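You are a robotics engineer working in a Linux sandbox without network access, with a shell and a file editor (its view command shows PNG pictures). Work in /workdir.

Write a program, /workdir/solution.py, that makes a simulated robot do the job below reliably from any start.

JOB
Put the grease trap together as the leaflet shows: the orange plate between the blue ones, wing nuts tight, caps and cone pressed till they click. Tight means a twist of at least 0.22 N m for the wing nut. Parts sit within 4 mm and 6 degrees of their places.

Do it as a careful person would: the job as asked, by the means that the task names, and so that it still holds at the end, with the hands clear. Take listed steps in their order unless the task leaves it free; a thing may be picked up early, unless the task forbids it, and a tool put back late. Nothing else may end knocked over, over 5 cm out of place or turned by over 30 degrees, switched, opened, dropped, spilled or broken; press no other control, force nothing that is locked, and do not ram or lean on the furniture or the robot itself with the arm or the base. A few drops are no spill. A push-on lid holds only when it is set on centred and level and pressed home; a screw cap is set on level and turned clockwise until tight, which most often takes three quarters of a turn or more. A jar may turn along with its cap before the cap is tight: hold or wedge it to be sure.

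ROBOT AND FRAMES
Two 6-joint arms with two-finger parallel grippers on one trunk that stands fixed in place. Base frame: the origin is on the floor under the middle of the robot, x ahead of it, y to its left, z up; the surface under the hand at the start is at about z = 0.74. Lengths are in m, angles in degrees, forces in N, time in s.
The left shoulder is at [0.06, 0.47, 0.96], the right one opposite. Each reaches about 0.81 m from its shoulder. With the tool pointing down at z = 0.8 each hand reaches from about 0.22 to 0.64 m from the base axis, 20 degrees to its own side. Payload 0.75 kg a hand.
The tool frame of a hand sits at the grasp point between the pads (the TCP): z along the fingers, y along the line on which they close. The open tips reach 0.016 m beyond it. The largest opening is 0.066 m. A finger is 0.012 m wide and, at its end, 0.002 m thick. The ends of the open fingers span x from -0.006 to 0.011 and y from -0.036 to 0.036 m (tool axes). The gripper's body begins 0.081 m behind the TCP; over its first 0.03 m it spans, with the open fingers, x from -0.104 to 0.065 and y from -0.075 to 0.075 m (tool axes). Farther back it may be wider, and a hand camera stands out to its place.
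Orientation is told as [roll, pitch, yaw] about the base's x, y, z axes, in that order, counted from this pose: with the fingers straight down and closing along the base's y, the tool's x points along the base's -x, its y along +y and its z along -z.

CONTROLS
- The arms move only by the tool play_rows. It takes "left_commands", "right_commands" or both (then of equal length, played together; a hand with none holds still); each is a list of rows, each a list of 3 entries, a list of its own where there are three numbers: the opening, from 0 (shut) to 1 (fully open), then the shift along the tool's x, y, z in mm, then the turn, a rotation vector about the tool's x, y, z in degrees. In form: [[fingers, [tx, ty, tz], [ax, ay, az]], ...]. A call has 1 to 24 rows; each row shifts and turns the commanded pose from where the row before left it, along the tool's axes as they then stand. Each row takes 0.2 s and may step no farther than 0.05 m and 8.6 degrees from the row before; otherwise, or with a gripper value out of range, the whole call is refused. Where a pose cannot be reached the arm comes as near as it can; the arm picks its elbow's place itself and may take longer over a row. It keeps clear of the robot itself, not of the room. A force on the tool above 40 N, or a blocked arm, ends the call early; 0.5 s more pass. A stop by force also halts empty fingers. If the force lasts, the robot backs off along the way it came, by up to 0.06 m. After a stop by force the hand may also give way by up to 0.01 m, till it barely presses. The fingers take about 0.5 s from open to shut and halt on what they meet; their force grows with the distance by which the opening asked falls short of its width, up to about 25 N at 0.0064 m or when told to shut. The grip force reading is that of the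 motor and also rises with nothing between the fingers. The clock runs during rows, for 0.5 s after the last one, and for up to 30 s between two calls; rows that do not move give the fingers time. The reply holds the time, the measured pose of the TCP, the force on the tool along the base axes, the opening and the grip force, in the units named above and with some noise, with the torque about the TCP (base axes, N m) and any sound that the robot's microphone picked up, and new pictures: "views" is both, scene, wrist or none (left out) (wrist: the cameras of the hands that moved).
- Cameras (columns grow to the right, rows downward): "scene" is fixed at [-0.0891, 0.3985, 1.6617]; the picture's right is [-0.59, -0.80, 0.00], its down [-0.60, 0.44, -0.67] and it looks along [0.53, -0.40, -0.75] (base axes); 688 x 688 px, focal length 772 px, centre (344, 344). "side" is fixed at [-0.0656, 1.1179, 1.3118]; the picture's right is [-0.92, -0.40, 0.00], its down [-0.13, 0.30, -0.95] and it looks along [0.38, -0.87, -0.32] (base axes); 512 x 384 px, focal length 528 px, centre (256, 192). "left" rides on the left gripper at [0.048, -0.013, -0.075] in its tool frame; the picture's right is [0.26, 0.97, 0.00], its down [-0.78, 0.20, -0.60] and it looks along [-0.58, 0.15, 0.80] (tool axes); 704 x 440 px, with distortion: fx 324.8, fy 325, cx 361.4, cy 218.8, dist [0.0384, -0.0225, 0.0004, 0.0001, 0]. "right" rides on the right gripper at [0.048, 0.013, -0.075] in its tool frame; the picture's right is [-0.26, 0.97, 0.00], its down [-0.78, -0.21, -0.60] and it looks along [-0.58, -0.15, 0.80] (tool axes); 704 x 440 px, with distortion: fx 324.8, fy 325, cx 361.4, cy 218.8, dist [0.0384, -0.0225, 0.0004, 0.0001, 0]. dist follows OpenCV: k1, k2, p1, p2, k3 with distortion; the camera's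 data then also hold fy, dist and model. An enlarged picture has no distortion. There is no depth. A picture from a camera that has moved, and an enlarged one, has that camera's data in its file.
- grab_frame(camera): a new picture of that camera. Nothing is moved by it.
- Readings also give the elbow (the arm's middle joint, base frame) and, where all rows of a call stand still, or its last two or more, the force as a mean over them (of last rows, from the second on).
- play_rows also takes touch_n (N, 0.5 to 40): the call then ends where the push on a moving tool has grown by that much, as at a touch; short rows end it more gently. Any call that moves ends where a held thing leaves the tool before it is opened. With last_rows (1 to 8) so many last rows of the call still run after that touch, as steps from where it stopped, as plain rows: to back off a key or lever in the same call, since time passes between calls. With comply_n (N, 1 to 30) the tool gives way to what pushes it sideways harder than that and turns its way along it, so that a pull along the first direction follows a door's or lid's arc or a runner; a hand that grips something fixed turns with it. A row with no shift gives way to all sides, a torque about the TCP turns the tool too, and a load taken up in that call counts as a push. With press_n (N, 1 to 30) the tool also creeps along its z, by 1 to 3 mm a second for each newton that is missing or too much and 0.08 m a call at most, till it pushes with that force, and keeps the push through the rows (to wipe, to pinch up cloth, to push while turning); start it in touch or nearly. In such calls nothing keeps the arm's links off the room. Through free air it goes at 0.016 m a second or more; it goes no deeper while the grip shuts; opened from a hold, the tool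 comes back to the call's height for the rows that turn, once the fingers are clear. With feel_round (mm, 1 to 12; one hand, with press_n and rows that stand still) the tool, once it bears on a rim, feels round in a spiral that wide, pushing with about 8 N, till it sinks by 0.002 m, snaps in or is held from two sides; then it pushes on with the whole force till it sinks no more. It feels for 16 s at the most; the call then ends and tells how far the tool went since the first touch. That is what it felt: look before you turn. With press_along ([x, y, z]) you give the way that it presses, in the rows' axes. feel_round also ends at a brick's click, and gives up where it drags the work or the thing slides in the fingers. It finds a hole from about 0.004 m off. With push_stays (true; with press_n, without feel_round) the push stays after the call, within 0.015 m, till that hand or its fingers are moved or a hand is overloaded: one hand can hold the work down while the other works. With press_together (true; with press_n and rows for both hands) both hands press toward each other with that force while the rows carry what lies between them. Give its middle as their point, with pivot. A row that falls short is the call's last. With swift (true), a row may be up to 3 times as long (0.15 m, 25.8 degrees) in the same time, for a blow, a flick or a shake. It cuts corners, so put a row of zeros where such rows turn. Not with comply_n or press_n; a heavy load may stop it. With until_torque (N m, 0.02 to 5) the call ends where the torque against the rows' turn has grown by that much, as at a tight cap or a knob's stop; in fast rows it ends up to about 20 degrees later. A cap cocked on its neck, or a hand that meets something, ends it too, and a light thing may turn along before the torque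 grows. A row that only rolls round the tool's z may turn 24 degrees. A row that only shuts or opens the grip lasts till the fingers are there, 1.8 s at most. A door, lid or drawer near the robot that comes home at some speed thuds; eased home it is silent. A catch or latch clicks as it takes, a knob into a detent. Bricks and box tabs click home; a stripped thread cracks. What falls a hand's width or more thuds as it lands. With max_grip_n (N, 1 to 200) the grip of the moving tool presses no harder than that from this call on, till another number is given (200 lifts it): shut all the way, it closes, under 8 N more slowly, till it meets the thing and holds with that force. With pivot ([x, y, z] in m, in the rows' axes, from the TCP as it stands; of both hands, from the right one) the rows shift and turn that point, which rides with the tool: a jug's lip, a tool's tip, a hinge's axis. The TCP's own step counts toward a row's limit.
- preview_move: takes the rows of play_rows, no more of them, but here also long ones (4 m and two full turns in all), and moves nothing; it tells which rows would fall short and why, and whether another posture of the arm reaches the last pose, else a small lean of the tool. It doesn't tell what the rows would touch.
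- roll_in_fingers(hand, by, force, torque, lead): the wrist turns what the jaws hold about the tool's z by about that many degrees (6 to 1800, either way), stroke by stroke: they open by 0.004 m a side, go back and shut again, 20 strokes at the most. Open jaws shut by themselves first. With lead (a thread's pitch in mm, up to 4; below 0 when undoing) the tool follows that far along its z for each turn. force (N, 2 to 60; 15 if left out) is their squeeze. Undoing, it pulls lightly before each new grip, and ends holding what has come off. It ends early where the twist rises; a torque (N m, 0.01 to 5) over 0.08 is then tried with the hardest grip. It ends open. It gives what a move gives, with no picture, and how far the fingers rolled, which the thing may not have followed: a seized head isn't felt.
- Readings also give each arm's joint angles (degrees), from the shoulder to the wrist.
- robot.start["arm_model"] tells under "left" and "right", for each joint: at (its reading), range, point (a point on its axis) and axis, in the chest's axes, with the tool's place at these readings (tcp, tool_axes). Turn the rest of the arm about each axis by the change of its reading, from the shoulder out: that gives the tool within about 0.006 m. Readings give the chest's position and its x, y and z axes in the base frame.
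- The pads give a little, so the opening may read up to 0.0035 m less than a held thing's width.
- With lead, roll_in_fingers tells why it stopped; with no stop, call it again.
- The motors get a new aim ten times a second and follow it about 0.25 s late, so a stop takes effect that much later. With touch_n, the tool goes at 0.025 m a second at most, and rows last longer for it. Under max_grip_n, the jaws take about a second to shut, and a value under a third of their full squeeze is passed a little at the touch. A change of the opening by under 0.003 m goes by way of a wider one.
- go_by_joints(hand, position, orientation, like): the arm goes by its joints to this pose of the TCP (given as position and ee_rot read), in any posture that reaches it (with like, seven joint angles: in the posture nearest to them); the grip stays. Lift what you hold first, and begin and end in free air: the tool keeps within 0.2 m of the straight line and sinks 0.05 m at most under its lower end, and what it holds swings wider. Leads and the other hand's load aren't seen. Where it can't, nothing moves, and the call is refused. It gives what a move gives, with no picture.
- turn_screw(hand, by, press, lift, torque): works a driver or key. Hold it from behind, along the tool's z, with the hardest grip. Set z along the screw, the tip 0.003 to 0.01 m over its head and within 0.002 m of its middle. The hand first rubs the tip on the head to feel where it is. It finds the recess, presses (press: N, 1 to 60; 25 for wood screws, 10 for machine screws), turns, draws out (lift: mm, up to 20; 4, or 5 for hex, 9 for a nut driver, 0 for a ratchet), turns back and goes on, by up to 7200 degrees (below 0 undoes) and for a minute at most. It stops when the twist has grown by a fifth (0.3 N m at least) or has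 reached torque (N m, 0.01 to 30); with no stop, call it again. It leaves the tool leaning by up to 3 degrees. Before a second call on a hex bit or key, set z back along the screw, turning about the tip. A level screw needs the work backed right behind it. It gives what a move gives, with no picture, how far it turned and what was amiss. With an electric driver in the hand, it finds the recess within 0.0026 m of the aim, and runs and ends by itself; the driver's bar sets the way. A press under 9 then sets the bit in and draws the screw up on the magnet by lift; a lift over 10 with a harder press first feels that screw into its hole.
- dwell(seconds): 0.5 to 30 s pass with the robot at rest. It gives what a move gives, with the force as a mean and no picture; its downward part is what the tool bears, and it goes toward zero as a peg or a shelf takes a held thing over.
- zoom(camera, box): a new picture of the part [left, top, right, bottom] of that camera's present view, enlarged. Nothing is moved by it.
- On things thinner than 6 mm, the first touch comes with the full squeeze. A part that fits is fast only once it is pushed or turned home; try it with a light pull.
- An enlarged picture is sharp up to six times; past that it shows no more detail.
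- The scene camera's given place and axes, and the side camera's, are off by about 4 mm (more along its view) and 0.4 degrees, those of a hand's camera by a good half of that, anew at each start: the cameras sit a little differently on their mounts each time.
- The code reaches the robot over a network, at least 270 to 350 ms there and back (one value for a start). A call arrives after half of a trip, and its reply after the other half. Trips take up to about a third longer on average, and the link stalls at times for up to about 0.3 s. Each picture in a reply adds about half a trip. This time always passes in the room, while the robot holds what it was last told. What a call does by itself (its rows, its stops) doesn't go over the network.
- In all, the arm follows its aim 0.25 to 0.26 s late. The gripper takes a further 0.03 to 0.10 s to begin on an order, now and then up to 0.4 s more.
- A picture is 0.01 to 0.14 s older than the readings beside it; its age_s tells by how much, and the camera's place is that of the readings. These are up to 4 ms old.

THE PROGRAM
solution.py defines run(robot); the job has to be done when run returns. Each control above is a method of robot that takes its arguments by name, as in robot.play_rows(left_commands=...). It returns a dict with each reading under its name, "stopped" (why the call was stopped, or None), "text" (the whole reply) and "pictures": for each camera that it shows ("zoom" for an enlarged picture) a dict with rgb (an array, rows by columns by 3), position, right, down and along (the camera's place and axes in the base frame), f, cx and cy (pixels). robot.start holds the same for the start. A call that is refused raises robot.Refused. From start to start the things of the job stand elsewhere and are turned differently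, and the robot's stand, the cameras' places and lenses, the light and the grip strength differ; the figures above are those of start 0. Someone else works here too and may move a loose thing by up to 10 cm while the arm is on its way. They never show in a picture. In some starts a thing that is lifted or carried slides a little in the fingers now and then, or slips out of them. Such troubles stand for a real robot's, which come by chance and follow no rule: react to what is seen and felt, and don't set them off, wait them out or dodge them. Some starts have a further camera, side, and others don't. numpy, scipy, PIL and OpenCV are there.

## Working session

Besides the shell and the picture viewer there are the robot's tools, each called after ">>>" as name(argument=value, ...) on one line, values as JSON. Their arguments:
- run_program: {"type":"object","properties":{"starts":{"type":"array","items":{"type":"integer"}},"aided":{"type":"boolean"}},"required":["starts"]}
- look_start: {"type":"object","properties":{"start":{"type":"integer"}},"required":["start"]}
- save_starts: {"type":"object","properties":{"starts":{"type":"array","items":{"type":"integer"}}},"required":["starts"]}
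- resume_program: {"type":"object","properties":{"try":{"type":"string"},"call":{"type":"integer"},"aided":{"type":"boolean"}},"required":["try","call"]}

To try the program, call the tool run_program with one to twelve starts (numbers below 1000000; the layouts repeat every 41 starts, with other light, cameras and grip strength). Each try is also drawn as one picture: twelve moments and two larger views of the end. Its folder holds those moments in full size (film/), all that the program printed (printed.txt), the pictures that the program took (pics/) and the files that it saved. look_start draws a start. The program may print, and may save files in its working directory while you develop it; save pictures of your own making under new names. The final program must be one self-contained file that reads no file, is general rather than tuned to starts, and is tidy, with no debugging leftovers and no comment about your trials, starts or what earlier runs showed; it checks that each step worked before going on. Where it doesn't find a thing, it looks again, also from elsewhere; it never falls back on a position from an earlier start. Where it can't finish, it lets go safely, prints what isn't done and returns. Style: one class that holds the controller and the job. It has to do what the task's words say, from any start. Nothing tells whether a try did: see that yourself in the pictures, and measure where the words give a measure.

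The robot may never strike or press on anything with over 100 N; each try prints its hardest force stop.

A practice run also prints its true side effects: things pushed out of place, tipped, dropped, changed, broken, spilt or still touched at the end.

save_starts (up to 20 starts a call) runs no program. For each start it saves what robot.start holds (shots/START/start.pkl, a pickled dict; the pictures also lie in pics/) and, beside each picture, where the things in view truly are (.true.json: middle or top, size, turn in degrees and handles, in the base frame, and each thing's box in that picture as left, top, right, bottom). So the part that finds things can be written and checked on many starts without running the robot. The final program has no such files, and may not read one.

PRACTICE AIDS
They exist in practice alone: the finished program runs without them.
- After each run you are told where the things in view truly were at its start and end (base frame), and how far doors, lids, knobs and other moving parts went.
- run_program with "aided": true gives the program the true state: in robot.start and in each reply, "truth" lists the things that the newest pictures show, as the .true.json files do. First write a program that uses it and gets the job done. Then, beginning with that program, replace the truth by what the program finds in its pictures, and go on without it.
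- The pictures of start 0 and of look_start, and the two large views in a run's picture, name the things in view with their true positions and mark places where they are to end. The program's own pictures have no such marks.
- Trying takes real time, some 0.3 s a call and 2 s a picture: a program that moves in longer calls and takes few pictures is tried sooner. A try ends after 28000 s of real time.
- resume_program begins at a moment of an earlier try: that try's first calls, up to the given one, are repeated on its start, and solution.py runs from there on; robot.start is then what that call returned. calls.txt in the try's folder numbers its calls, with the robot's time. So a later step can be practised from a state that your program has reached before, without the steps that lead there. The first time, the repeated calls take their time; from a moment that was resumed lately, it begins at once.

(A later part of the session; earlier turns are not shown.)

```bash
cd /workdir; cat src/0_head.py src/g_core.py src/h_look.py
```

```text
"""Puts the grease trap together with two soft arms and their cameras."""
import math
import re
from functools import lru_cache
from itertools import islice, product
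from types import SimpleNamespace as Record

import cv2
import numpy as np
from scipy.linalg import block_diag
from scipy.spatial import ConvexHull, cKDTree
from scipy.spatial.transform import Rotation

BENCH = 0.74
NOTHING, STEEL, GREY, WHITE, BLACK, YELLOW, BLUE, ORANGE, GREEN, RED, WOOD, PAPER = range(12)
PAINTS = np.array([(125, 125, 127), (125, 125, 123), (120, 120, 125), (230, 230, 226), (38, 38, 38),
                   (215, 175, 35), (50, 100, 190), (215, 100, 35), (60, 120, 75), (230, 55, 45), (140, 105, 65),
                   (215, 208, 195)], np.float32)


# ---------------------------------------------------------------- the controller

PATIENCE = 30


class Setback(Exception):
    """A step did not come off."""


class GreaseTrapJob:
    """The controller and the job.

    One Kalman filter holds the errors of the arms' readings and of the poses of the cameras and things.
    `tool` is where a hand truly is, `read` what its motors tell and `aim` what they were told.
    """

    def __init__(self, robot):
        self.robot = robot
        self.state, self.cov = np.zeros(0), np.zeros((0, 0))
        self.bodies, self.lenses, self.arms = {}, {}, {}
        for name, picture in robot.start["pictures"].items():
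            self.lenses[name] = view_of(picture)
        for name in self.lenses.keys() - set(HANDS):
            self.add(name + " camera", self.lenses[name].pose, spread([0.004, 0.004, 0.007], 0.4))
        for hand in HANDS:
            read = self.read_pose(robot.start, hand)
            mount = inv(read) @ self.lenses[hand].pose
            self.arms[hand] = Record(read=read, aim=read, bias=np.zeros(6), grip=1.0, adrift=True, mount=mount,
                                     rows=self.enrol(ARM_ERROR), local=self.enrol(LOCAL_ERROR),
                                     mount_known=False, calibrated=False, parked=False)
            self.add(hand + " camera", mount, spread([0.0025, 0.0025, 0.003], 0.25), hand)
        self.take_readings(robot.start)
        for name in THINGS:
            self.add(name, UPRIGHT, FIND_ERROR)
        self.lost, self.fallen, self.refuted = set(THINGS), {}, []
        self.threaded, self.clicked, self.seated = set(), set(), set()
        self.bench, self.way, self.hauled, self.plan = None, None, False, None

    # ------------------------------------------------------------ the filter

    def enrol(self, root):
        """Adds unknowns to the filter and returns their rows."""
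        n = len(self.state)
        self.state, self.cov = np.r_[self.state, np.zeros(len(root))], block_diag(self.cov, root @ root.T)
        return np.arange(n, len(self.state))

    def add(self, name, place, root, holder=None):
        """Enters a body afresh, at a place on its holder or in the room."""
        rows = self.bodies[name].rows if name in self.bodies else self.enrol(root)
        self.cov[rows], self.cov[:, rows] = 0, 0
        self.bodies[name] = Record(place=place, holder=holder, rows=rows)
        self.doubt(name, root)

    def doubt(self, name, root):
        """Widens a body's uncertainty, along its own axes."""
        rows = self.bodies[name].rows
        self.cov[np.ix_(rows, rows)] += root @ root.T

    def arm_errors(self, hand, q):
        """Errors of the joint readings (degrees), and a further shift and turn of the tool."""
        arm = self.arms[hand]
        x = self.state[arm.rows]
        flex = np.r_[0, x[6:10], 0] * weight_torques(chain(hand, q))
        return np.degrees(x[:6] + flex), self.state[arm.local] + np.r_[x[10:], 0, 0, 0]

    def tool(self, hand):
        q = self.arms[hand].q
        offsets, rest = self.arm_errors(hand, q)
        pose = chain(hand, q + offsets).tool
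        return twist(rest, pose[:3, 3]) @ pose

    def readings_for(self, hand, tool):
        offsets, rest = self.arm_errors(hand, joints_for(hand, tool))
        return joints_for(hand, twist(-rest, tool[:3, 3]) @ tool) - offsets

    def pose(self, name):
        if name in HANDS:
            return self.tool(name)
        body = self.bodies[name]
        return self.pose(body.holder) @ body.place if body.holder else body.place

    def layout(self):
        return {name: self.pose(name) for name in THINGS if not {name, self.bodies[name].holder} & self.lost}

    def held_by(self, hand):
        return next((name for name in SEATS if self.bodies[name].holder == hand), None)

    def gain(self, name, pivot):
        """How the filter's unknowns shift and turn a hand or body about the pivot."""
        gain = np.zeros((6, len(self.state)))
        if name in HANDS:
            arm = self.arms[name]
            joints = chain(name, arm.q)
            J = jacobian(joints)
            gain[:, arm.rows] = np.c_[J, (J * weight_torques(joints))[:, 1:5], np.eye(6, 3)]
            gain[:, arm.local] = np.eye(6)
            return carried(frame(joints.tool[:3, 3]), pivot) @ gain
        if name is None:
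            return gain
        gain[:, self.bodies[name].rows] = carried(self.pose(name), pivot)
        return gain + self.gain(self.bodies[name].holder, pivot)

    def learn(self, gain, prior, found):
        """The Kalman update for a fit of gain @ unknowns that began with this prior."""
        shared = self.cov @ gain.T
        self.state += shared @ np.linalg.solve(prior, found.step)
        self.cov -= shared @ np.linalg.solve(np.eye(6) + found.information @ prior, found.information) @ shared.T
        self.cov = (self.cov + self.cov.T) / 2
        for body in self.bodies.values():
            body.place = body.place @ twist(self.state[body.rows], np.zeros(3))
            self.state[body.rows] = 0

    def hand_over(self, name, holder):
        """Lets a body ride on another holder from now on, or on none."""
        body, pose = self.bodies[name], self.pose(name)
        gain = self.gain(body.holder, pose[:3, 3]) - self.gain(holder, pose[:3, 3])
        change = np.eye(len(self.state))
        change[body.rows] += carried(pose, pose[:3, 3]).T @ gain
        self.cov = change @ self.cov @ change.T
        body.holder, body.place = holder, inv(self.pose(holder)) @ pose if holder else pose

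    # ------------------------------------------------------------ talking to the robot

    @staticmethod
    def read_pose(reply, hand):
        return frame(reply[hand + "_position"],
                     Rotation.from_euler("xyz", reply[hand + "_ee_rot"], degrees=True).as_matrix() @ DOWN)

    def note_pose(self, hand, read):
        """Takes in a hand's new reading; what was learnt about its local error fades as it moves."""
        arm = self.arms[hand]
        step = difference(read, arm.read)
        keep = math.exp(-max(np.linalg.norm(step[:3]) / 0.15 + np.linalg.norm(step[3:]) / 1.2 - 0.005, 0))
        self.state[arm.local] *= keep
        self.cov[arm.local] *= keep
        self.cov[:, arm.local] *= keep
        self.cov[np.ix_(arm.local, arm.local)] += (1 - keep ** 2) * LOCAL_ERROR ** 2
        arm.read, arm.q = read, joints_for(hand, read)

    def take_readings(self, reply):
        for hand, arm in self.arms.items():
            self.note_pose(hand, self.read_pose(reply, hand))
            arm.opening = reply[hand + "_opening"]
            arm.load = np.r_[reply[hand + "_wrist_force"], reply[hand + "_torque"]]

    def call(self, control, **arguments):
        try:
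            reply = getattr(self.robot, control)(**arguments)
        except self.robot.Refused as refusal:
            raise Setback(f"{control} was refused: {refusal}") from None
        if "left_position" in reply:
            self.take_readings(reply)
        for sound in re.findall("snap|click|pop", str(reply.get("heard"))):
            self.note_sound(sound)
        return reply

    def note_sound(self, sound):
        """A click is the held part going home; a pop is the one nearest to a hand coming loose again."""
        if sound == "pop" and self.clicked:
            name = min(self.clicked, key=lambda n: min(distance(self.pose(n), self.tool(hand)) for hand in HANDS))
            self.clicked.remove(name)
            self.seated.discard(name)
        elif sound != "pop" and self.plan and kind_of(self.plan.name).clicks:
            self.clicked.add(self.plan.name)

    def anchor(self, hand):
        """Ties the command, which a stop leaves unknown, to a known pose again."""
        arm = self.arms[hand]
        if arm.adrift:
            aim = drawn_in(hand, chain(hand, arm.q + arm.bias).tool)
            angles = Rotation.from_matrix(aim[:3, :3] @ DOWN).as_euler("xyz", degrees=True)
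            self.call("go_by_joints", hand=hand, position=aim[:3, 3].tolist(), orientation=angles.tolist())
            arm.aim, arm.adrift = aim, False

    def rows_through(self, hand, aims):
        """Rows that take the command through these aims, each a pose or an opening."""
        arm, rows = self.arms[hand], []
        for aim in aims:
            if np.isscalar(aim):
                arm.grip = min(aim / WIDEST, 1.0)
                rows.append([arm.grip, [0, 0, 0], [0, 0, 0]])
                continue
            start, gap = arm.aim, difference(aim, arm.aim)
            rolls = np.allclose(aim[:3, 2:], start[:3, 2:], atol=1e-9)
            count = int(max(np.linalg.norm(gap[:3]) / 0.048, np.linalg.norm(gap[3:]) / (0.41 if rolls else 0.145))) + 1
            for k in range(1, count + 1):
                pose = aim if k == count else blend(start, aim, k / count)
                step, arm.aim = inv(arm.aim) @ pose, pose
                rows.append([arm.grip, *np.round([step[:3, 3] * 1000, np.degrees(turn_of(step[:3, :3]))], 5).tolist()])
        return rows

    def play(self, aims, rest=0, **options):
        """Takes each hand's command through its list of aims; returns why that was cut short, or None."""
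        rows = {hand: self.rows_through(hand, path) for hand, path in aims.items()}
        count = max(max(map(len, rows.values())) + rest, 1)
        for hand, own in rows.items():
            own += [[self.arms[hand].grip, [0, 0, 0], [0, 0, 0]]] * (count - len(own))
        for first in range(0, count, 24):
            reply = self.call("play_rows", **{hand + "_commands": own[first:first + 24] for hand, own in rows.items()},
                              **options)
            if reply["stopped"]:
                for hand in aims:
                    self.arms[hand].aim, self.arms[hand].adrift = self.arms[hand].read, True
                return reply["stopped"]
        return None

    def set_opening(self, opening, *hands):
        if self.play({hand: [opening] for hand in hands}):
            for hand in hands:
                self.anchor(hand)

    # ------------------------------------------------------------ moving soft joints

    def friction(self, hand, q):
        """How far (degrees) each joint trails its command as it creeps."""
        weight = np.abs(weight_torques(chain(hand, q)))
        return np.array([0.1, 0.09 * weight[1] + 0.05, 0.06 * weight[2] + 0.12, 0.1, 0.12, 0.1])

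    def aim_for(self, hand, pose):
        """The command under which a hand comes to rest at about this true pose."""
        return drawn_in(hand, chain(hand, self.readings_for(hand, pose) + self.arms[hand].bias).tool)

    def drive(self, paths, rest=1, free=True, push=None):
        """Runs hands through lists of true poses, a row for each, leading the joints by their lag.

        In free air it learns that lag anew. `push` is a force (N) for the hands to exert on the way.
        """
        aims, first, sense = {}, {}, {}
        for hand, poses in paths.items():
            arm = self.arms[hand]
            qs = np.array([arm.q] + [self.readings_for(hand, pose) for pose in poses])
            speeds = np.r_[qs[2:] - qs[:-2], np.zeros((1, 6))] / 2
            aims[hand], first[hand], sense[hand] = [], arm.q, np.zeros(6)
            for before, q, speed in zip(qs, qs[1:], speeds):
                sense[hand] = np.clip(sense[hand] + (q - before) / 0.1, -1, 1)
                lead = arm.bias + sense[hand] * self.friction(hand, q) + speed * SLUGGISH
                if push is not None:
                    lead = lead + np.degrees(jacobian(chain(hand, q))[:3].T @ push / STIFFNESS)
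                aims[hand].append(drawn_in(hand, chain(hand, q + lead).tool))
        stopped = self.play(aims, rest)
        if stopped:
            raise Setback(f"the move was stopped: {stopped}")
        for hand in paths if free else ():
            arm = self.arms[hand]
            friction, lag = self.friction(hand, arm.q), wrap(joints_for(hand, arm.aim) - arm.q)
            moving = (np.abs(sense[hand]) > 0.99) & (np.abs(arm.q - first[hand]) > 0.12)
            bias = np.where(moving, lag - sense[hand] * friction, np.clip(arm.bias, lag - friction, lag + friction))
            arm.bias = np.clip(arm.bias + 0.8 * (bias - arm.bias), -MOST_BIAS, MOST_BIAS)

    def glide(self, hand, goal, step=0.015, **options):
        """Moves a hand along a straight line, easing in and out."""
        start = self.tool(hand)
        gap = difference(goal, start)
        count = int(max(np.linalg.norm(gap[:3]), np.linalg.norm(gap[3:]) * 0.2) * 1.5 / step) + 1
        self.drive({hand: [blend(start, goal, share) for share in eased(count)]}, **options)

    def settle(self, hand, goal, tolerance=0.0008, point=PAD):
        """Brings a hand to a pose, and corrects it till a point that rides on it is within the tolerance."""
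        for _ in range(5):
            miss = apply(goal, point) - apply(self.tool(hand), point)
            if np.linalg.norm(miss * [1, 1, 0.5]) < tolerance:
                break
            self.glide(hand, goal)

    def travel(self, hand, goal):
        """Takes a hand and its load to a pose by a way that is clear, and high up while something is lost."""
        arm, held = self.arms[hand], self.held_by(hand)
        self.anchor(hand)
        load = [apply(self.bodies[held].place, shape_of(held).cloud)] if held else []
        legs = plan_route(without(self.layout(), held), hand, self.tool(hand), goal,
                          max(arm.opening, arm.grip * WIDEST), load, OVER_ALL if self.lost else BENCH, self.bench)
        if legs is None:
            raise Setback(f"there is no clear way for the {hand} hand")
        poses = []
        for leg in legs:
            marks = eased(int(0.8 * len(leg)) + 1) * (len(leg) - 1.001)
            poses += [blend(leg[int(mark)], leg[int(mark) + 1], mark % 1) for mark in marks]
        arm.parked = False
        self.drive({hand: poses or [goal]}, rest=2)
        if held:
            self.doubt(held, self.slack_of(held) / 12)
    # ------------------------------------------------------------ looking

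    def robot_pieces(self, hand):
        arm, tool = self.arms[hand], self.tool(hand)
        return ([apply(tool, piece) for piece in finger_pieces(arm.opening) + body_pieces(hand)]
                + link_pieces(chain(hand, joints_for(hand, tool))))

    def lens(self, camera):
        """A camera's whole view as it now stands, with the robot blotted out."""
        view = Record(**vars(self.lenses[camera]))
        view.blind = np.zeros_like(view.blind)
        return self.place_view(view, camera)

    def place_view(self, view, camera):
        view.pose = self.pose(camera + " camera")
        for hand in HANDS:
            if hand == camera:
                blot(view, self.robot_pieces(hand)[:6], 4 if self.arms[hand].mount_known else 16)
            else:
                blot(view, self.robot_pieces(hand), int(0.006 * view.f / distance(view.pose, self.tool(hand))) + 2)
        return view

    def picture(self, camera, points=None):
        """A new picture from a camera, enlarged round the points if there are any."""
        lens = self.lenses[camera]
        low, high = np.zeros(2), lens.size
        if points is not None:
            pixels = project(self.lens(camera), points)
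            half = np.minimum(max(np.max(np.ptp(pixels, axis=0) / lens.size) / 2, 1 / 12), 0.5) * lens.size
            middle = np.clip((pixels.min(0) + pixels.max(0)) / 2, half, lens.size - half)
            low, high = middle - half, middle + half
        reply = self.call("zoom", camera=camera, box=[int(v) for v in (*low, *high)])
        view = view_of(reply["pictures"]["zoom"])
        if camera in HANDS:
            self.note_pose(camera, view.pose @ inv(self.arms[camera].mount))
            if not self.arms[camera].mount_known and self.arms[camera].opening > WIDEST - 0.001:
                self.arms[camera].mount_known = self.measure(view, camera, camera).good
        return self.place_view(view, camera)

    def measure(self, view, camera, name, slack=None):
        """Fits a thing, or the camera's own open fingers, in a picture, and learns from a good fit.

        `slack` allows for the thing having moved; it is drawn on only if the thing isn't found without.
        """
        shape, pose = OPEN_FINGERS if name in HANDS else shape_of(name), self.pose(name)
        pivot = apply(pose, PAD if name in HANDS else shape.middle)
        view.pose = self.pose(camera + " camera")
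        gain = self.gain(name, pivot) - self.gain(camera + " camera", pivot)
        others = [] if name in HANDS else [(shape_of(n), p) for n, p in without(self.layout(), name).items()]
        tries = []
        for root in [np.zeros((6, 6))] + ([] if slack is None else [slack]):
            extra = carried(pose, pivot) @ root
            prior = gain @ self.cov @ gain.T + SIGHT_ERROR ** 2 + extra @ extra.T
            found = fit([view], shape, pose, np.linalg.cholesky(prior), others, pivot)
            found.surprise = found.step @ np.linalg.solve(prior, found.step)
            found.good = found.count >= 30 and found.match > 0.45 and found.surprise < 36
            tries.append((found.good, found.match - 0.08 * len(tries), found, prior, root))
            if found.count < 30 or (found.good and found.match > 0.62):
                break
        _, _, found, prior, root = max(tries, key=lambda one: one[:2])
        if found.good:
            if root.any():
                self.doubt(name, root)
            self.learn(gain, prior, found)
        return found

    def look(self, camera, *names, points=None, marks=LANDMARKS):
        """Measures these things in a new picture, after the big ones that tell where the camera is."""
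        view = self.picture(camera, points)
        marks = [name for name in marks if name not in names and name in self.layout()
                 and self.bodies[name].holder not in HANDS]
        return {name: self.measure(view, camera, name, self.slack_of(name) if name in names else None)
                for name in (*marks, *names)}

    def slack_of(self, name):
        """How a thing may have moved unnoticed: slid in the fingers, or been nudged."""
        body = self.bodies[name]
        if body.holder in HANDS:
            return carried(inv(body.place) @ frame(PAD), np.zeros(3)) @ SLIDE
        if name in self.threaded:
            return HUB_SLIP
        return None if name in self.seated else MISFIT if body.holder else NUDGE

    def check(self, camera, name):
        """Measures a loose thing and those round it; one that is not in its place counts as lost."""
        layout = self.layout()
        near = [n for n in without(layout, name, *LANDMARKS)
                if not self.bodies[n].holder and distance(layout[n], layout[name]) < 0.14]
        fits = self.look(camera, name, *near)
        holder = self.bodies[name].holder
        if fits[name].good:
            self.lost |= {n for n in near if fits[n].count > 60 and fits[n].match < 0.25}
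        elif holder and any(found.good and holder in (n, self.bodies[n].holder) for n, found in fits.items()):
            self.mislay(name)
        else:
            self.lost.add(holder or name)
        if self.lost:
            raise Setback("not where it was: " + ", ".join(sorted(self.lost)))

    def corners_of(self, name, margin=0.01):
        return box_round(shape_of(name), self.pose(name), margin)

    def top_of(self, name):
        return apply(self.pose(name), shape_of(name).points)[:, 2].max()
```

```bash
cd /workdir; cat src/i_find.py src/j_handle.py
```

```text
    # ------------------------------------------------------------ finding things

    def viewpoints(self):
        """Names one camera after another, once it is ready to show the bench."""
        for hand in HANDS:
            self.park(hand)
        yield from sorted(self.lenses.keys() - set(HANDS))
        for hand in HANDS[::-1]:
            for pose in LOOKOUTS[hand]:
                self.travel(hand, pose)
                yield hand
            self.park(hand)

    def figures(self, name):
        """A thing's shape with what rides on it, or may ride on it."""
        loads = [{n: body.place for n, body in self.bodies.items() if body.holder == name}]
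        if name == "rack" and self.bench is None:
            loads = [dict(zip(np.array(RACKED)[order], RACK_SLOTS)) for order in ([0, 1, 2], [0, 2, 1])]
        for riders in loads:
            shape = joined((shape_of(name), UPRIGHT), *[(shape_of(n), place) for n, place in riders.items()])
            yield Record(shape=shape, riders=riders)

    def stand(self, name, pose, root):
        """Enters a thing as standing level on the bench near this pose."""
        self.add(name, frame([*pose[:2, 3], BENCH], rz(heading(pose))), root)

    def confirm(self, view, camera, name, figure, guess):
        """Enters a thing near a guess if an enlarged picture bears that out."""
        shape, others = figure.shape, [(shape_of(n), pose) for n, pose in self.layout().items()]
        gain = self.gain(camera + " camera", guess[:3, 3])
        root = np.linalg.cholesky(gain @ self.cov @ gain.T + FIND_ERROR ** 2)
        rough = fit([view], shape, guess, root, others, rounds=2)
        if rough.match < 0.33:
            return False
        close = self.picture(camera, box_round(shape, rough.pose))
        ways = (0, 180) if name in ("tank", "lid") else (0,)
        best = max((fit([close], shape, frame(guess[:3, 3], rz(way) @ guess[:3, :3]), root, others) for way in ways),
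                   key=lambda found: found.match)
        if best.match < 0.5 or best.count < 40:
            return False
        self.stand(name, best.pose, FIND_ERROR)
        for rider, place in figure.riders.items():
            self.add(rider, place, SEAT_ERROR, name)
        self.lost -= {name, *figure.riders}
        for own in (name, *figure.riders):
            self.measure(close, camera, own)
        return True

    def spot(self, view, camera, name):
        """Searches a picture for a lost thing, first round its last place."""
        view = Record(**vars(view) | {"pose": self.pose(camera + " camera"), "blind": view.blind.copy()})
        blot(view, [apply(pose, shape_of(n).points) for n, pose in self.layout().items()], 1)
        last = self.pose(name)[:2, 3]
        for area in ([last + [[-0.13], [0.13]]] if self.bench is not None else []) + [WORK_AREA]:
            guesses = [(guess.score, guess.pose, figure) for figure in self.figures(name)
                       for guess in search(view, figure.shape, PERIODS.get(sort_of(name), 0), area, UPRIGHT)]
            for _, pose, figure in sorted(guesses, key=lambda g: -g[0])[:3]:
                if self.confirm(view, camera, name, figure, pose):
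                    return True
        return False

    def landings(self, view, name, area):
        """Poses in which a fallen part may have come to rest: straight under where it fell, or tumbled."""
        shape, last, tank = shape_of(name), self.fallen[name], self.corners_of("tank")[:, :2]
        depth = apply(last, shape.points)[:, 2].min() - BENCH
        poses = [lifted(last, -down) for down in np.linspace(depth, 0, int(abs(depth) / 0.014) + 2)]
        rests = [(UPRIGHT, PERIODS.get(sort_of(name), 0))] + [(rest, 360) for rest in tumbled(name)]
        floors = [(area, 0)]
        if "lid" in self.seated or shape.radius > 0.06:
            floors.append((np.array([tank.min(0), tank.max(0)]), (RIM + LID * ("lid" in self.seated)) / 1000))
        return poses + [guess.pose for within, height in floors for rest, period in rests
                        for guess in search(view, shape, period, within, lifted(rest, height), 2)]

    def hunt(self, camera, name):
        """Searches new pictures for a part that may lie anyhow, first near to where it fell."""
        shape, layout = shape_of(name), self.layout()
        others = [(shape_of(n), pose) for n, pose in layout.items()]

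        def fitted(view, guess, rounds):
            pivot = apply(guess, shape.middle)
            gain = self.gain(camera + " camera", pivot)
            root = np.linalg.cholesky(gain @ self.cov @ gain.T + FALL_ERROR ** 2)
            found = fit([view], shape, guess, root, others, pivot, rounds)
            refuted = any(np.all(np.abs(difference(found.pose, pose)) < [0.012] * 3 + [0.3, 0.3, 4])
                          for pose in self.refuted)
            found.merit = found.match * min(found.count / 100, 3) ** 0.15 * (not refuted)
            return found

        self.fallen.setdefault(name, self.pose(name))
        whole = self.bench + [[0, 0], [0.15, 0]]
        for area in (np.clip(self.fallen[name][:2, 3] + [[-0.15], [0.15]], *whole), whole):
            view = self.picture(camera, corners(*area.T * 1000, (BENCH * 1000, BENCH * 1000 + 130)))
            blot(view, [apply(pose, own.points) for own, pose in others if own.paints[0] == shape.paints[0]], 1)
            tables, best = paint_tables(view, shape.paints[:1]), None
            rough = [fitted(view, guess, 2) for guess in self.landings(view, name, area)]
            for found in rough:
                found.colour = likeness(view, tables, shape, found.pose, others)
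            for guess in sorted(rough, key=lambda found: -found.merit * found.colour)[:4]:
                if guess.match > 0.33 and guess.colour > 0.35:
                    if best is None or distance(best.pose, guess.pose) > shape.radius:
                        close = self.picture(camera, box_round(shape, guess.pose, 0.02))
                    found = fitted(close, guess.pose, 3)
                    found.merit, found.view = found.merit * guess.colour, close
                    best = found if best is None or found.merit > best.merit else best
            if best and best.match > 0.5 and best.merit > 0:
                self.add(name, best.pose, carried(inv(frame(axes=best.pose[:3, :3])), np.zeros(3)) @ FALL_ERROR)
                self.lost.remove(name)
                self.measure(best.view, camera, name)
                return

    def examine(self, name):
        """Takes a close look at a fallen part, which tells how it lies or that it isn't there."""
        middle = apply(self.pose(name), shape_of(name).middle)
        hand = min(HANDS, key=lambda hand: np.linalg.norm(middle - SHOULDER[hand]))
        self.clear_for(hand)
        pose = lookout_for(hand, middle)
        while clearance(self.layout(), hand, pose, WIDEST) < 0.02 and pose[2, 3] < 1.05:
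            pose = drawn_in(hand, lifted(pose, 0.02), 0.58)
        self.travel(hand, pose)
        found, pose = self.look(hand, name)[name], self.pose(name)
        if found.count > 60 and not found.good:
            self.refuted.append(pose)
            self.lost.add(name)
            raise Setback(f"that wasn't the {name}")
        if lean_of(pose) < 7 and abs(pose[2, 3] - BENCH) < 0.003:
            self.stand(name, pose, SET_ERROR)

    def find_lost(self):
        """Looks for all that is lost, from one viewpoint after another."""
        sought = sorted(self.lost)
        for camera in self.viewpoints():
            view = self.picture(camera)
            for name in self.layout():
                if name in LANDMARKS:
                    self.measure(view, camera, name)
            for name in THINGS:
                if name in self.lost and name not in self.fallen and not self.bodies[name].holder:
                    self.spot(view, camera, name)
                if name in self.lost and name in SEATS and self.bench is not None:
                    self.hunt(camera, name)
            if not self.lost:
                break
        else:
            raise Setback("these can't be found: " + ", ".join(sorted(self.lost)))
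        for name in sought:
            if name in self.fallen:
                self.examine(name)

    def find_bench(self):
        """The bench up to the tank's back; a hand looks on where the scene camera's view ends."""
        for hand in HANDS:
            self.park(hand)
        view = self.picture("scene")
        things = [apply(pose, shape_of(name).points) for name, pose in self.layout().items()]
        feet = np.vstack([points[points[:, 2] < BENCH + 0.003, :2] for points in things])
        area = np.array([feet.min(0), [self.corners_of("tank", 0)[:, 0].max(), feet[:, 1].max()]])
        bench = area.copy()
        bench[0, 0] = bench_edge(view, things, area, 0, -1)[0]
        for hand, side in SIDE.items():
            edge, ends = bench_edge(view, things, area, 1, side)
            if not ends:
                self.calibrate(hand, LOOKOUTS[hand][1])
                edge = side * max(side * edge, side * bench_edge(self.picture(hand), things, area, 1, side)[0] - 0.015)
            bench[int(side > 0), 1] = edge
        return bench

    def survey(self):
        """Finds the things and the bench's edges, and allots the nuts to the studs."""
        for hand in HANDS:
            self.picture(hand)
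        self.find_lost()
        near = SHOULDER[hand_at(IN_END, self.pose("tank"))]
        if np.subtract(*[np.linalg.norm(self.pose(nut)[:3, 3] - near) for nut in NUTS]) > 0:
            self.bodies["nut in"], self.bodies["nut out"] = self.bodies["nut out"], self.bodies["nut in"]
        self.bench = self.find_bench()
    # ------------------------------------------------------------ handling parts

    def park(self, hand):
        """Takes an empty hand out of the way and out of the scene camera's view of the bench."""
        arm = self.arms[hand]
        if not arm.parked:
            arm.grip = 1.0
            self.travel(hand, out_of_view(hand, self.lenses["scene"]))
            arm.parked = True

    def calibrate(self, hand, lookout):
        """Learns a hand's errors by a look at the big things from a safe height."""
        self.travel(hand, lookout)
        self.look(hand)
        self.arms[hand].calibrated = True

    def clear_for(self, hand):
        """Gets a hand ready for work, with the other one parked."""
        self.park(OTHER[hand])
        if not self.arms[hand].calibrated:
            self.calibrate(hand, LOOKOUTS[hand][0])

    def take(self, plan):
        """Picks a part up in the planned grip, unless it turns out to have fallen into its seat."""
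        name, hand, part = plan.name, plan.hand, kind_of(plan.name)
        self.clear_for(hand)
        expected = self.pose(name)
        clear = self.top_of(name) - apply(expected @ plan.grip, TIPS)[:, 2].min() + 0.007
        self.arms[hand].grip = 1.0
        self.travel(hand, drawn_in(hand, lifted(expected @ plan.grip, clear + 0.028), REACH))
        self.check(hand, name)
        if self.fallen.pop(name, None) is not None and plan.place is not None and not part.clicks and self.sits(name):
            return self.note_seated(name)
        goal, others = self.pose(name) @ plan.grip, without(self.layout(), name)
        if clearance(others, hand, lifted(goal, 0.002), wide_for(plan.family.span)) < -0.002:
            raise Setback(f"there is no room for the fingers round the {name}")
        self.arms[hand].grip = wide_for(plan.family.span) / WIDEST
        self.settle(hand, lifted(goal, clear), 0.002)
        self.settle(hand, goal, 0.0012)
        if plan.family.shallow:
            self.lower(hand, goal, 0.0055, 0.0015)
        self.set_opening(0, hand)
        if not plan.family.width - 0.005 < self.arms[hand].opening < plan.family.span + 0.004:
            plan.family.cost += 1.0
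            raise Setback(f"the fingers missed the {name}")
        stand = self.bodies[name].holder
        self.hand_over(name, hand)
        self.plan = plan
        if stand:
            self.doubt(stand, JOLT)
        self.bodies[name].place = squared_up(self.bodies[name].place, plan.grip)
        self.doubt(name, carried(inv(self.bodies[name].place) @ frame(PAD), np.zeros(3)) @ GRIP_ERROR)
        rise, cloud = part.rise, apply(self.pose(name), shape_of(name).cloud)
        while rise < part.entry and gap_to(others, cloud + [0, 0, rise], 0.004) < 0:
            rise += 0.01
        self.glide(hand, lifted(self.tool(hand), rise), 0.012, rest=2)
        self.look(hand, name)

    def lower(self, hand, goal, depth, step=0.003):
        """Lowers a hand along the upright through a pose, to that depth under it at most, till it bears.

        Returns how high over the pose it came to rest.
        """
        height = aim = self.tool(hand)[2, 3] - goal[2, 3]
        while aim > -depth:
            before, aim = height, max(aim - step, -depth)
            self.drive({hand: [lifted(goal, aim)]}, free=False)
            height = self.tool(hand)[2, 3] - goal[2, 3]
            if height > aim + 0.008 or (before - height < 0.5 * step and self.arms[hand].load[2] > 6.5):
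                break
        return height

    def press(self, hand, force):
        """Presses straight down, feeling round for the way in."""
        arm = self.arms[hand]
        below = chain(hand, self.readings_for(hand, lifted(self.tool(hand), -0.02))).tool
        way = (inv(arm.read) @ below)[:3, 3]
        self.call("play_rows", **{hand + "_commands": [[arm.grip, [0, 0, 0], [0, 0, 0]]] * 4}, press_n=force,
                  feel_round=4, press_along=(way / np.linalg.norm(way)).tolist())
        arm.adrift = True

    def withdraw(self, hand, top):
        """Lifts open fingers straight up till they are clear of that height."""
        tool = self.tool(hand)
        clear = max(top - apply(tool, TIPS)[:, 2].min() + 0.008, 0.002)
        while clear < 0.06 and clearance(self.layout(), hand, lifted(tool, clear), WIDEST) < 0:
            clear += 0.004
        self.glide(hand, lifted(tool, clear), 0.008)
        self.arms[hand].grip = 1.0
        self.glide(hand, drawn_in(hand, lifted(tool, clear + 0.025), REACH), rest=2)

    def let_go(self, plan):
        """Eases off, opens the fingers and lifts them clear of the part."""
        name, hand = plan.name, plan.hand
        if not self.arms[hand].adrift:
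            self.drive({hand: [self.tool(hand)]}, free=False)
        self.hand_over(name, None)
        self.plan = None
        self.set_opening(plan.family.span + 2 * GAP_TO_LEAVE, hand)
        self.anchor(hand)
        self.withdraw(hand, self.top_of(name))

    def set_down(self, plan):
        """Puts the held part on the planned spot; one that isn't stood on the bench is then looked for anew."""
        name, hand = plan.name, plan.hand
        self.travel(hand, lifted(plan.goal @ inv(self.bodies[name].place), kind_of(name).rise))
        self.look(hand, name)
        goal = plan.goal @ inv(self.bodies[name].place)
        self.settle(hand, lifted(goal, kind_of(name).rise - 0.008), 0.002, self.bodies[name].place[:3, 3])
        self.glide(hand, lifted(goal, 0.004))
        self.lower(hand, goal, 0.009)
        self.let_go(plan)
        if lean_of(plan.goal) < 3 and plan.goal[2, 3] < BENCH + 0.003:
            self.stand(name, self.pose(name), SET_ERROR)
            self.look(hand, name)
        else:
            self.mislay(name)

    def pull(self, holds, start, goal):
        """Takes the pinched tank a step on; a nearly stretched arm goes slowly and may need fresh starts."""
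        for _ in range(6):
            stretched = max(np.linalg.norm(wrist_of(hand, self.tool(hand))) for hand in HANDS) > 0.575
            shares = eased(10) if stretched else np.arange(1, 5) / 4
            try:
                self.drive({hand: [blend(start, goal, s) @ holds[hand] for s in shares] for hand in HANDS}, free=False)
                return
            except Setback:
                if min(arm.opening for arm in self.arms.values()) < WALL / 2:
                    raise
                for hand in HANDS:
                    self.anchor(hand)
            finally:
                start = level_pose(*zip(*[(self.tool(hand)[:3, 3], holds[hand][:3, 3]) for hand in HANDS]))
                self.stand("tank", start, spread([0.004, 0.004, 0.00015], [0.05, 0.05, 2]))
        raise Setback("the tank doesn't follow")

    def haul(self, plan):
        """Draws the tank along its way with both hands, its near edge lifted so that it can't tip."""
        for hand in HANDS:
            if not self.arms[hand].calibrated:
                self.clear_for(hand)
        for hand, hold in plan.holds.items():
            self.arms[hand].grip = 1.0
            self.travel(hand, drawn_in(hand, lifted(self.pose("tank") @ hold, 0.05), REACH))
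            self.check(hand, "tank")
            self.arms[hand].grip = wide_for(WALL) / WIDEST
            self.settle(hand, lifted(self.pose("tank") @ hold, 0.022), 0.002)
            self.settle(hand, self.pose("tank") @ hold, 0.0012)
        self.set_opening(0, *HANDS)
        self.lost.add("tank")
        here, holds = self.pose("tank"), {hand: inv(self.pose("tank")) @ self.tool(hand) for hand in HANDS}
        lag, most = np.zeros(6), np.repeat([0.03, 0.15], 3)
        for goal in [here, *plan.way[1:], *plan.way[-1:] * 2]:
            before, here = here, lifted(twist(lag, goal[:3, 3]) @ goal, 0.014)
            self.pull(holds, before, here)
            lag = np.clip(lag + 0.6 * difference(goal, self.pose("tank")), -most, most)
        self.pull(holds, here, self.pose("tank"))
        self.drive({hand: [self.tool(hand)] for hand in HANDS}, free=False)
        self.set_opening(wide_for(WALL), *HANDS)
        self.lost.remove("tank")
        for hand in HANDS:
            self.glide(hand, lifted(self.tool(hand), 0.045), 0.008)
            self.set_opening(WIDEST, hand)
            self.check(hand, "tank")
```

```bash
cd /workdir; cat src/k_fit.py src/l_job.py
```

```text
    # ------------------------------------------------------------ fitting parts

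    def over_seat(self, plan, height=0.0):
        """The hand's pose that has its part so high over the seat."""
        return lifted(self.pose(SEATS[plan.name].host) @ plan.place @ inv(self.bodies[plan.name].place), height)

    def height_of(self, plan):
        """How high the part is over its seat."""
        return self.offset_of(plan.name)[2, 3]

    def study(self, plan):
        """Measures the held part and its seat from both sides; either may turn out to have moved."""
        name, host = plan.name, SEATS[plan.name].host
        mouth = lifted(self.pose(host) @ plan.place, kind_of(name).gate)
        points = np.vstack([self.corners_of(name), box_round(shape_of(name), mouth, 0.04)])
        names = list(dict.fromkeys(("tank", host, name)))
        looks = [self.look("scene", *names, marks=(), points=points), self.look(plan.hand, *names, marks=())]
        if not any(fits[own].good for fits in looks for own in names[:-1]):
            if any(fits[own].count > 60 and fits[own].match < 0.3 for fits in looks for own in names[:-1]):
                self.lost.add("tank")
                raise Setback("the tank is not where it was")
        if not any(fits[name].good for fits in looks):
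            raise Setback(f"the {name} has slid in the fingers")

    def close_in(self, plan):
        """Comes down to just over the seat's mouth in short steps, so that friction acts as it will further down."""
        hand, gate = plan.hand, kind_of(plan.name).gate
        self.settle(hand, self.over_seat(plan, gate + 0.01), 0.002, self.bodies[plan.name].place[:3, 3])
        self.study(plan)
        for height in (0.008, 0.0055, 0.003):
            self.drive({hand: [self.over_seat(plan, gate + height)]})
        self.settle(hand, self.over_seat(plan, gate + 0.003), 0.0008, self.bodies[plan.name].place[:3, 3])

    def slide_home(self, plan):
        """Lets a loose part down into its seat; tells whether it got there."""
        hand, part = plan.hand, kind_of(plan.name)
        if self.lower(hand, self.over_seat(plan, part.gate), 0.011) > -0.004:
            return False
        if part.gate > 0.03:
            self.lower(hand, self.over_seat(plan, plan.drop + 0.004), 0, 0.01)
        if not plan.drop:
            self.lower(hand, self.over_seat(plan), 0.009)
        if self.height_of(plan) > part.home + 1.2 * plan.drop:
            self.look(hand, plan.name, "tank", marks=())
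        return self.height_of(plan) < part.home + 1.2 * plan.drop

    def press_home(self, plan):
        """Feels a close-fitting part into its seat, harder each time; tells whether it got there."""
        part = kind_of(plan.name)
        for force in part.press:
            self.press(plan.hand, force)
            if plan.name in self.clicked:
                return True
            self.anchor(plan.hand)
            self.look(plan.hand, plan.name, SEATS[plan.name].host, marks=())
            if not part.home < self.height_of(plan) < part.gate - 0.002:
                break
        return self.height_of(plan) <= part.home

    def click_home(self, plan):
        """Lets a push-on part down on its collar and pushes, harder step by step; tells whether it got down."""
        name, hand = plan.name, plan.hand
        height = self.lower(hand, self.over_seat(plan), 0.002)
        if name not in self.clicked and height > kind_of(name).home and not self.press_home(plan):
            return False
        goal = lifted(self.tool(hand), -0.002)
        for force in PUSHES:
            if name not in self.clicked:
                self.drive({hand: [goal]}, rest=2, free=False, push=[0, 0, -force])
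        return True

    def insert(self, plan):
        """Brings the held part over its seat and puts it in."""
        name, hand, part = plan.name, plan.hand, kind_of(plan.name)
        self.travel(hand, self.over_seat(plan, part.entry))
        if not self.look(hand, SEATS[name].host, name)[SEATS[name].host].good:
            self.study(plan)
        put_home = self.click_home if part.clicks else self.press_home if part.press else self.slide_home
        for _ in range(3):
            self.close_in(plan)
            if put_home(plan):
                return
            self.study(plan)
            self.glide(hand, lifted(self.tool(hand), part.gate + 0.008 - self.height_of(plan)), 0.008, free=False)
        raise Setback(f"the {name} doesn't go into its place")

    def offset_of(self, name):
        """A part's pose as seen from its seat."""
        return inv(self.pose(SEATS[name].host) @ SEATS[name].places[0]) @ self.pose(name)

    def sits(self, name):
        offset = self.offset_of(name)
        return (np.linalg.norm(offset[:2, 3]) < 0.004 and offset[2, 3] < kind_of(name).home + 0.0005
                and lean_of(offset) < 5.5)

    def put_in_seat(self, name):
        """Enters a part as riding in its seat; a nut keeps its height and heading."""
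        place, offset = SEATS[name].places[0], self.offset_of(name)
        if name in NUTS:
            place = place @ frame([0, 0, offset[2, 3]], rz(heading(offset)))
        self.add(name, place, SEAT_ERROR, SEATS[name].host)

    def note_seated(self, name):
        if self.bodies[name].holder != SEATS[name].host:
            self.put_in_seat(name)
        (self.threaded if name in NUTS else self.seated).add(name)

    def inspect(self, name, hand):
        """Sees whether a part has stayed in its seat, with a second camera if the first doesn't show that."""
        fits, place = [], self.bodies[name].place
        for camera, points in ((hand, None), ("scene", self.corners_of(name, 0.05))):
            self.add(name, place, SEAT_ERROR, SEATS[name].host)
            fits.append(self.look(camera, name, points=points)[name])
            if fits[-1].good and self.sits(name):
                return
        if any(found.good or found.count > 60 for found in fits):
            self.mislay(name)
            raise Setback(f"the {name} doesn't sit in its place")

    def leave_seated(self, plan):
        """Lets go of a part in its seat and makes sure that it stays there."""
        name = plan.name
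        if name in NUTS:
            self.start_thread(plan)
        self.let_go(plan)
        self.put_in_seat(name)
        self.doubt("tank", JOLT / 2)
        if name not in self.clicked:
            self.inspect(name, plan.hand)
            if kind_of(name).clicks:
                raise Setback(f"the {name} hasn't clicked in")
        self.note_seated(name)

    # ------------------------------------------------------------ wing nuts

    def start_thread(self, plan):
        """Gives the held nut its first turn, with a light push."""
        hand, axis, start = plan.hand, self.pose(plan.name)[:3, 3], self.tool(plan.hand)
        angles = np.radians(np.arange(7.5, max(100 - self.arms[hand].q[5], 30), 7.5))
        self.drive({hand: [lifted(twist(np.r_[0, 0, 0, 0, 0, -angle], axis) @ start, -0.002) for angle in angles]},
                   free=False)

    def nut_grip(self, name, hand):
        """The hand's pose round a nut's hub, just over the lid and with the wrist wound back."""
        nut, lid = self.pose(name), self.pose("tank") @ SEATS[name].places[0]
        poses = [frame([*nut[:2, 3], lid[2, 3]], rz(heading(nut) + turn)) @ NUT_GRIP for turn in (0, 180)]
        return min(poses, key=lambda tool: abs(joints_for(hand, tool)[5] + 75))

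    def twist_of(self, hand):
        """The torque (N m) with which a hand turns clockwise."""
        arm = self.arms[hand]
        return -arm.load[3:] @ arm.read[:3, 2]

    def draw_tight(self, hand):
        """Turns on in small steps, the hub slipping till the wings bear on the fingers; tells whether it got tight."""
        arm = self.arms[hand]
        for _ in range(12):
            stopped = self.play({hand: rolled(arm.aim, 6, 7)}, 3)
            if self.twist_of(hand) > TIGHT:
                return True
            if stopped:
                raise Setback(f"the turn was stopped: {stopped}")
        return False

    def stroke(self, name, hand):
        """Grips a nut, turns it half round and winds the hand back above its wings; tells whether it is tight."""
        arm, body = self.arms[hand], self.bodies[name]
        arm.grip = NUT_OPENING / WIDEST
        self.settle(hand, self.nut_grip(name, hand), 0.0015)
        before, low = arm.q[5], lifted(arm.aim, -0.0015)
        snug = self.play({hand: [0, low, *rolled(low, 90 - before, 18)]}, 2, until_torque=0.15)
        snug = snug or self.twist_of(hand) > SNUG
        self.anchor(hand)
        if not 0.014 < arm.opening < 0.023:
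            raise Setback(f"the fingers missed the hub of the {name}")
        tight = snug and self.draw_tight(hand)
        turned = arm.q[5] - before - 25 * tight
        sunk = min(NUT_PITCH * turned / 360, self.slack_under(name))
        body.place = lifted(body.place @ frame(axes=rz(-turned)), -sunk)
        self.doubt(name, HUB_SLIP if snug else STROKE_ERROR)
        self.doubt("tank", JOLT / 4)
        if tight:
            self.drive({hand: [self.tool(hand) @ frame(axes=rz(-6))]}, free=False)
            self.set_opening(NUT_OPENING, hand)
            self.withdraw(hand, self.top_of(name))
            return True
        rise = [self.aim_for(hand, lifted(self.tool(hand), NUT_HOVER * share)) for share in (0.3, 0.65, 1, 1.05)]
        back = joints_for(hand, self.nut_grip(name, hand))[5] - joints_for(hand, self.tool(hand))[5]
        hover = self.aim_for(hand, lifted(self.nut_grip(name, hand), NUT_HOVER))
        self.play({hand: [NUT_OPENING, *rise, *rolled(rise[-1], back, 23), hover]}, 2)
        self.anchor(hand)
        if snug:
            self.check(hand, name)
        return False

    def slack_under(self, name):
        """How far a nut has yet to go down to the lid."""
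        return max(self.bodies[name].place[2, 3] - SEATS[name].places[0][2, 3], 0)

    def tighten(self, name):
        """Screws a nut down till it takes the torque."""
        hand = hand_at(SEATS[name].end, self.pose("tank"))
        self.clear_for(hand)
        self.arms[hand].grip = 1.0
        self.travel(hand, lifted(self.nut_grip(name, hand), NUT_HOVER))
        self.check(hand, name)
        for count in range(1, 25):
            tight = self.stroke(name, hand)
            if tight or count % 2:
                self.check(hand, name)
            if tight or (count >= 9 and self.slack_under(name) > 0.0065):
                break
        if self.slack_under(name) > 0.0065:
            self.threaded.remove(name)
            raise Setback(f"the {name} hasn't caught its thread")
        if not tight or self.slack_under(name) > 0.003:
            raise Setback(f"the {name} isn't tight on the lid")
        self.seated.add(name)
    # ------------------------------------------------------------ the job

    def make_way(self):
        """Takes up one part that is in the tank's way or would end up out of reach, or else hauls the tank."""
        layout = self.layout()
        self.way = self.way or plan_haul(without(layout, *self.seated), self.bench)
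        if self.way is None:
            raise Setback("the tank can't be brought within reach")
        loose = [name for name in SEATS if not self.bodies[name].holder]
        blocking = [name for name in loose if gap_to({name: layout[name]}, self.way.swept, 0.016) < 0]
        later = without(layout, *blocking) | {"tank": self.way.way[-1]}
        moving = blocking + [name for name in loose if name not in blocking and not can_fit(later, name)]
        for name, anywhere in (*product(moving, [False]), *product(blocking, [True])):
            plan = plan_staging(layout, name, self.bench, without(later, *moving), [self.way.swept], anywhere)
            if plan:
                return self.take(plan)
        if blocking:
            raise Setback(f"there is no room for the {blocking[0]}")
        way, self.way = self.way, None
        if np.linalg.norm(difference(way.way[0], way.way[-1]) * [1, 1, 0, 0, 0, 0.15]) > 0.015:
            self.haul(way)
        self.hauled = True

    def take_next(self, name):
        """Takes up the part whose turn it is, to fit it or first to bring it within reach."""
        layout = built_up_to(name, self.layout())
        plan = plan_fitting(layout, name) or plan_staging(layout, name, self.bench, without(layout, name), [])
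        if plan is None:
            raise Setback(f"the {name} can't be taken up")
        self.take(plan)

    def deliver(self, plan):
        if plan.name in self.clicked:
            self.leave_seated(plan)
        elif plan.place is None:
            self.set_down(plan)
        else:
            self.insert(plan)
            self.leave_seated(plan)

    def advance(self):
        """Does the next step."""
        name = next(name for name in SEATS if name not in self.seated)
        if self.bench is None:
            self.survey()
        elif self.plan:
            self.deliver(self.plan)
        elif self.lost:
            if self.lost & set(LANDMARKS):
                self.way = None
            if "tank" in self.lost and "lid" not in self.seated:
                self.hauled = False
            self.find_lost()
        elif not self.hauled:
            self.make_way()
        elif name in self.threaded:
            self.tighten(name)
        else:
            self.take_next(name)

    def mislay(self, name):
        """Notes that a part has left its holder and may lie anywhere, in any way."""
        self.hand_over(name, None)
        self.lost.add(name)
        self.fallen[name], self.refuted = self.pose(name), []
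        self.threaded.discard(name)

    def recover(self):
        """After a setback, finds out what the hands still hold and lifts the empty ones clear."""
        plan = self.plan
        for hand in HANDS:
            self.anchor(hand)
        if plan:
            self.call("dwell", seconds=0.5)
            if self.arms[plan.hand].opening < 0.002:
                self.mislay(plan.name)
                self.plan = None
            else:
                self.doubt(plan.name, self.slack_of(plan.name))
                plan.failures += 1
                if plan.failures == 2 or self.lost:
                    plan.goal, plan.place = plan.origin, None
        low = [hand for hand in HANDS if not self.held_by(hand) and self.tool(hand)[2, 3] < 0.93]
        for hand in low:
            self.drive({hand: [self.tool(hand)]}, free=False)
            self.set_opening(self.arms[hand].opening + 2 * GAP_TO_LEAVE, hand)
        for hand in low:
            self.withdraw(hand, self.tool(hand)[2, 3])

    def work(self):
        """Goes on step by step; gives up where many steps and setbacks bring no further part into its place."""
        shaken, most, patience = False, 0, 2 * PATIENCE
        while most < len(SEATS) and patience > 0:
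            try:
                if shaken:
                    self.recover()
                shaken, patience = False, patience - 1
                self.advance()
            except Setback as setback:
                print("Setback:", setback)
                shaken, patience = True, patience - 2
            if len(self.seated) > most:
                most, patience = len(self.seated), PATIENCE

    def stand_clear(self):
        """Puts down what is still held and takes both hands away."""
        for _ in range(3):
            try:
                if len(self.seated) < len(SEATS):
                    self.recover()
                if self.plan:
                    self.plan.goal = self.plan.origin
                    self.set_down(self.plan)
                for hand in HANDS:
                    self.park(hand)
                return
            except Setback as setback:
                print("Setback:", setback)

    def run(self):
        self.work()
        self.stand_clear()
        undone = [name for name in SEATS if name not in self.seated]
        print("Not done: " + ", ".join(undone) if undone else "The grease trap is put together.")
```

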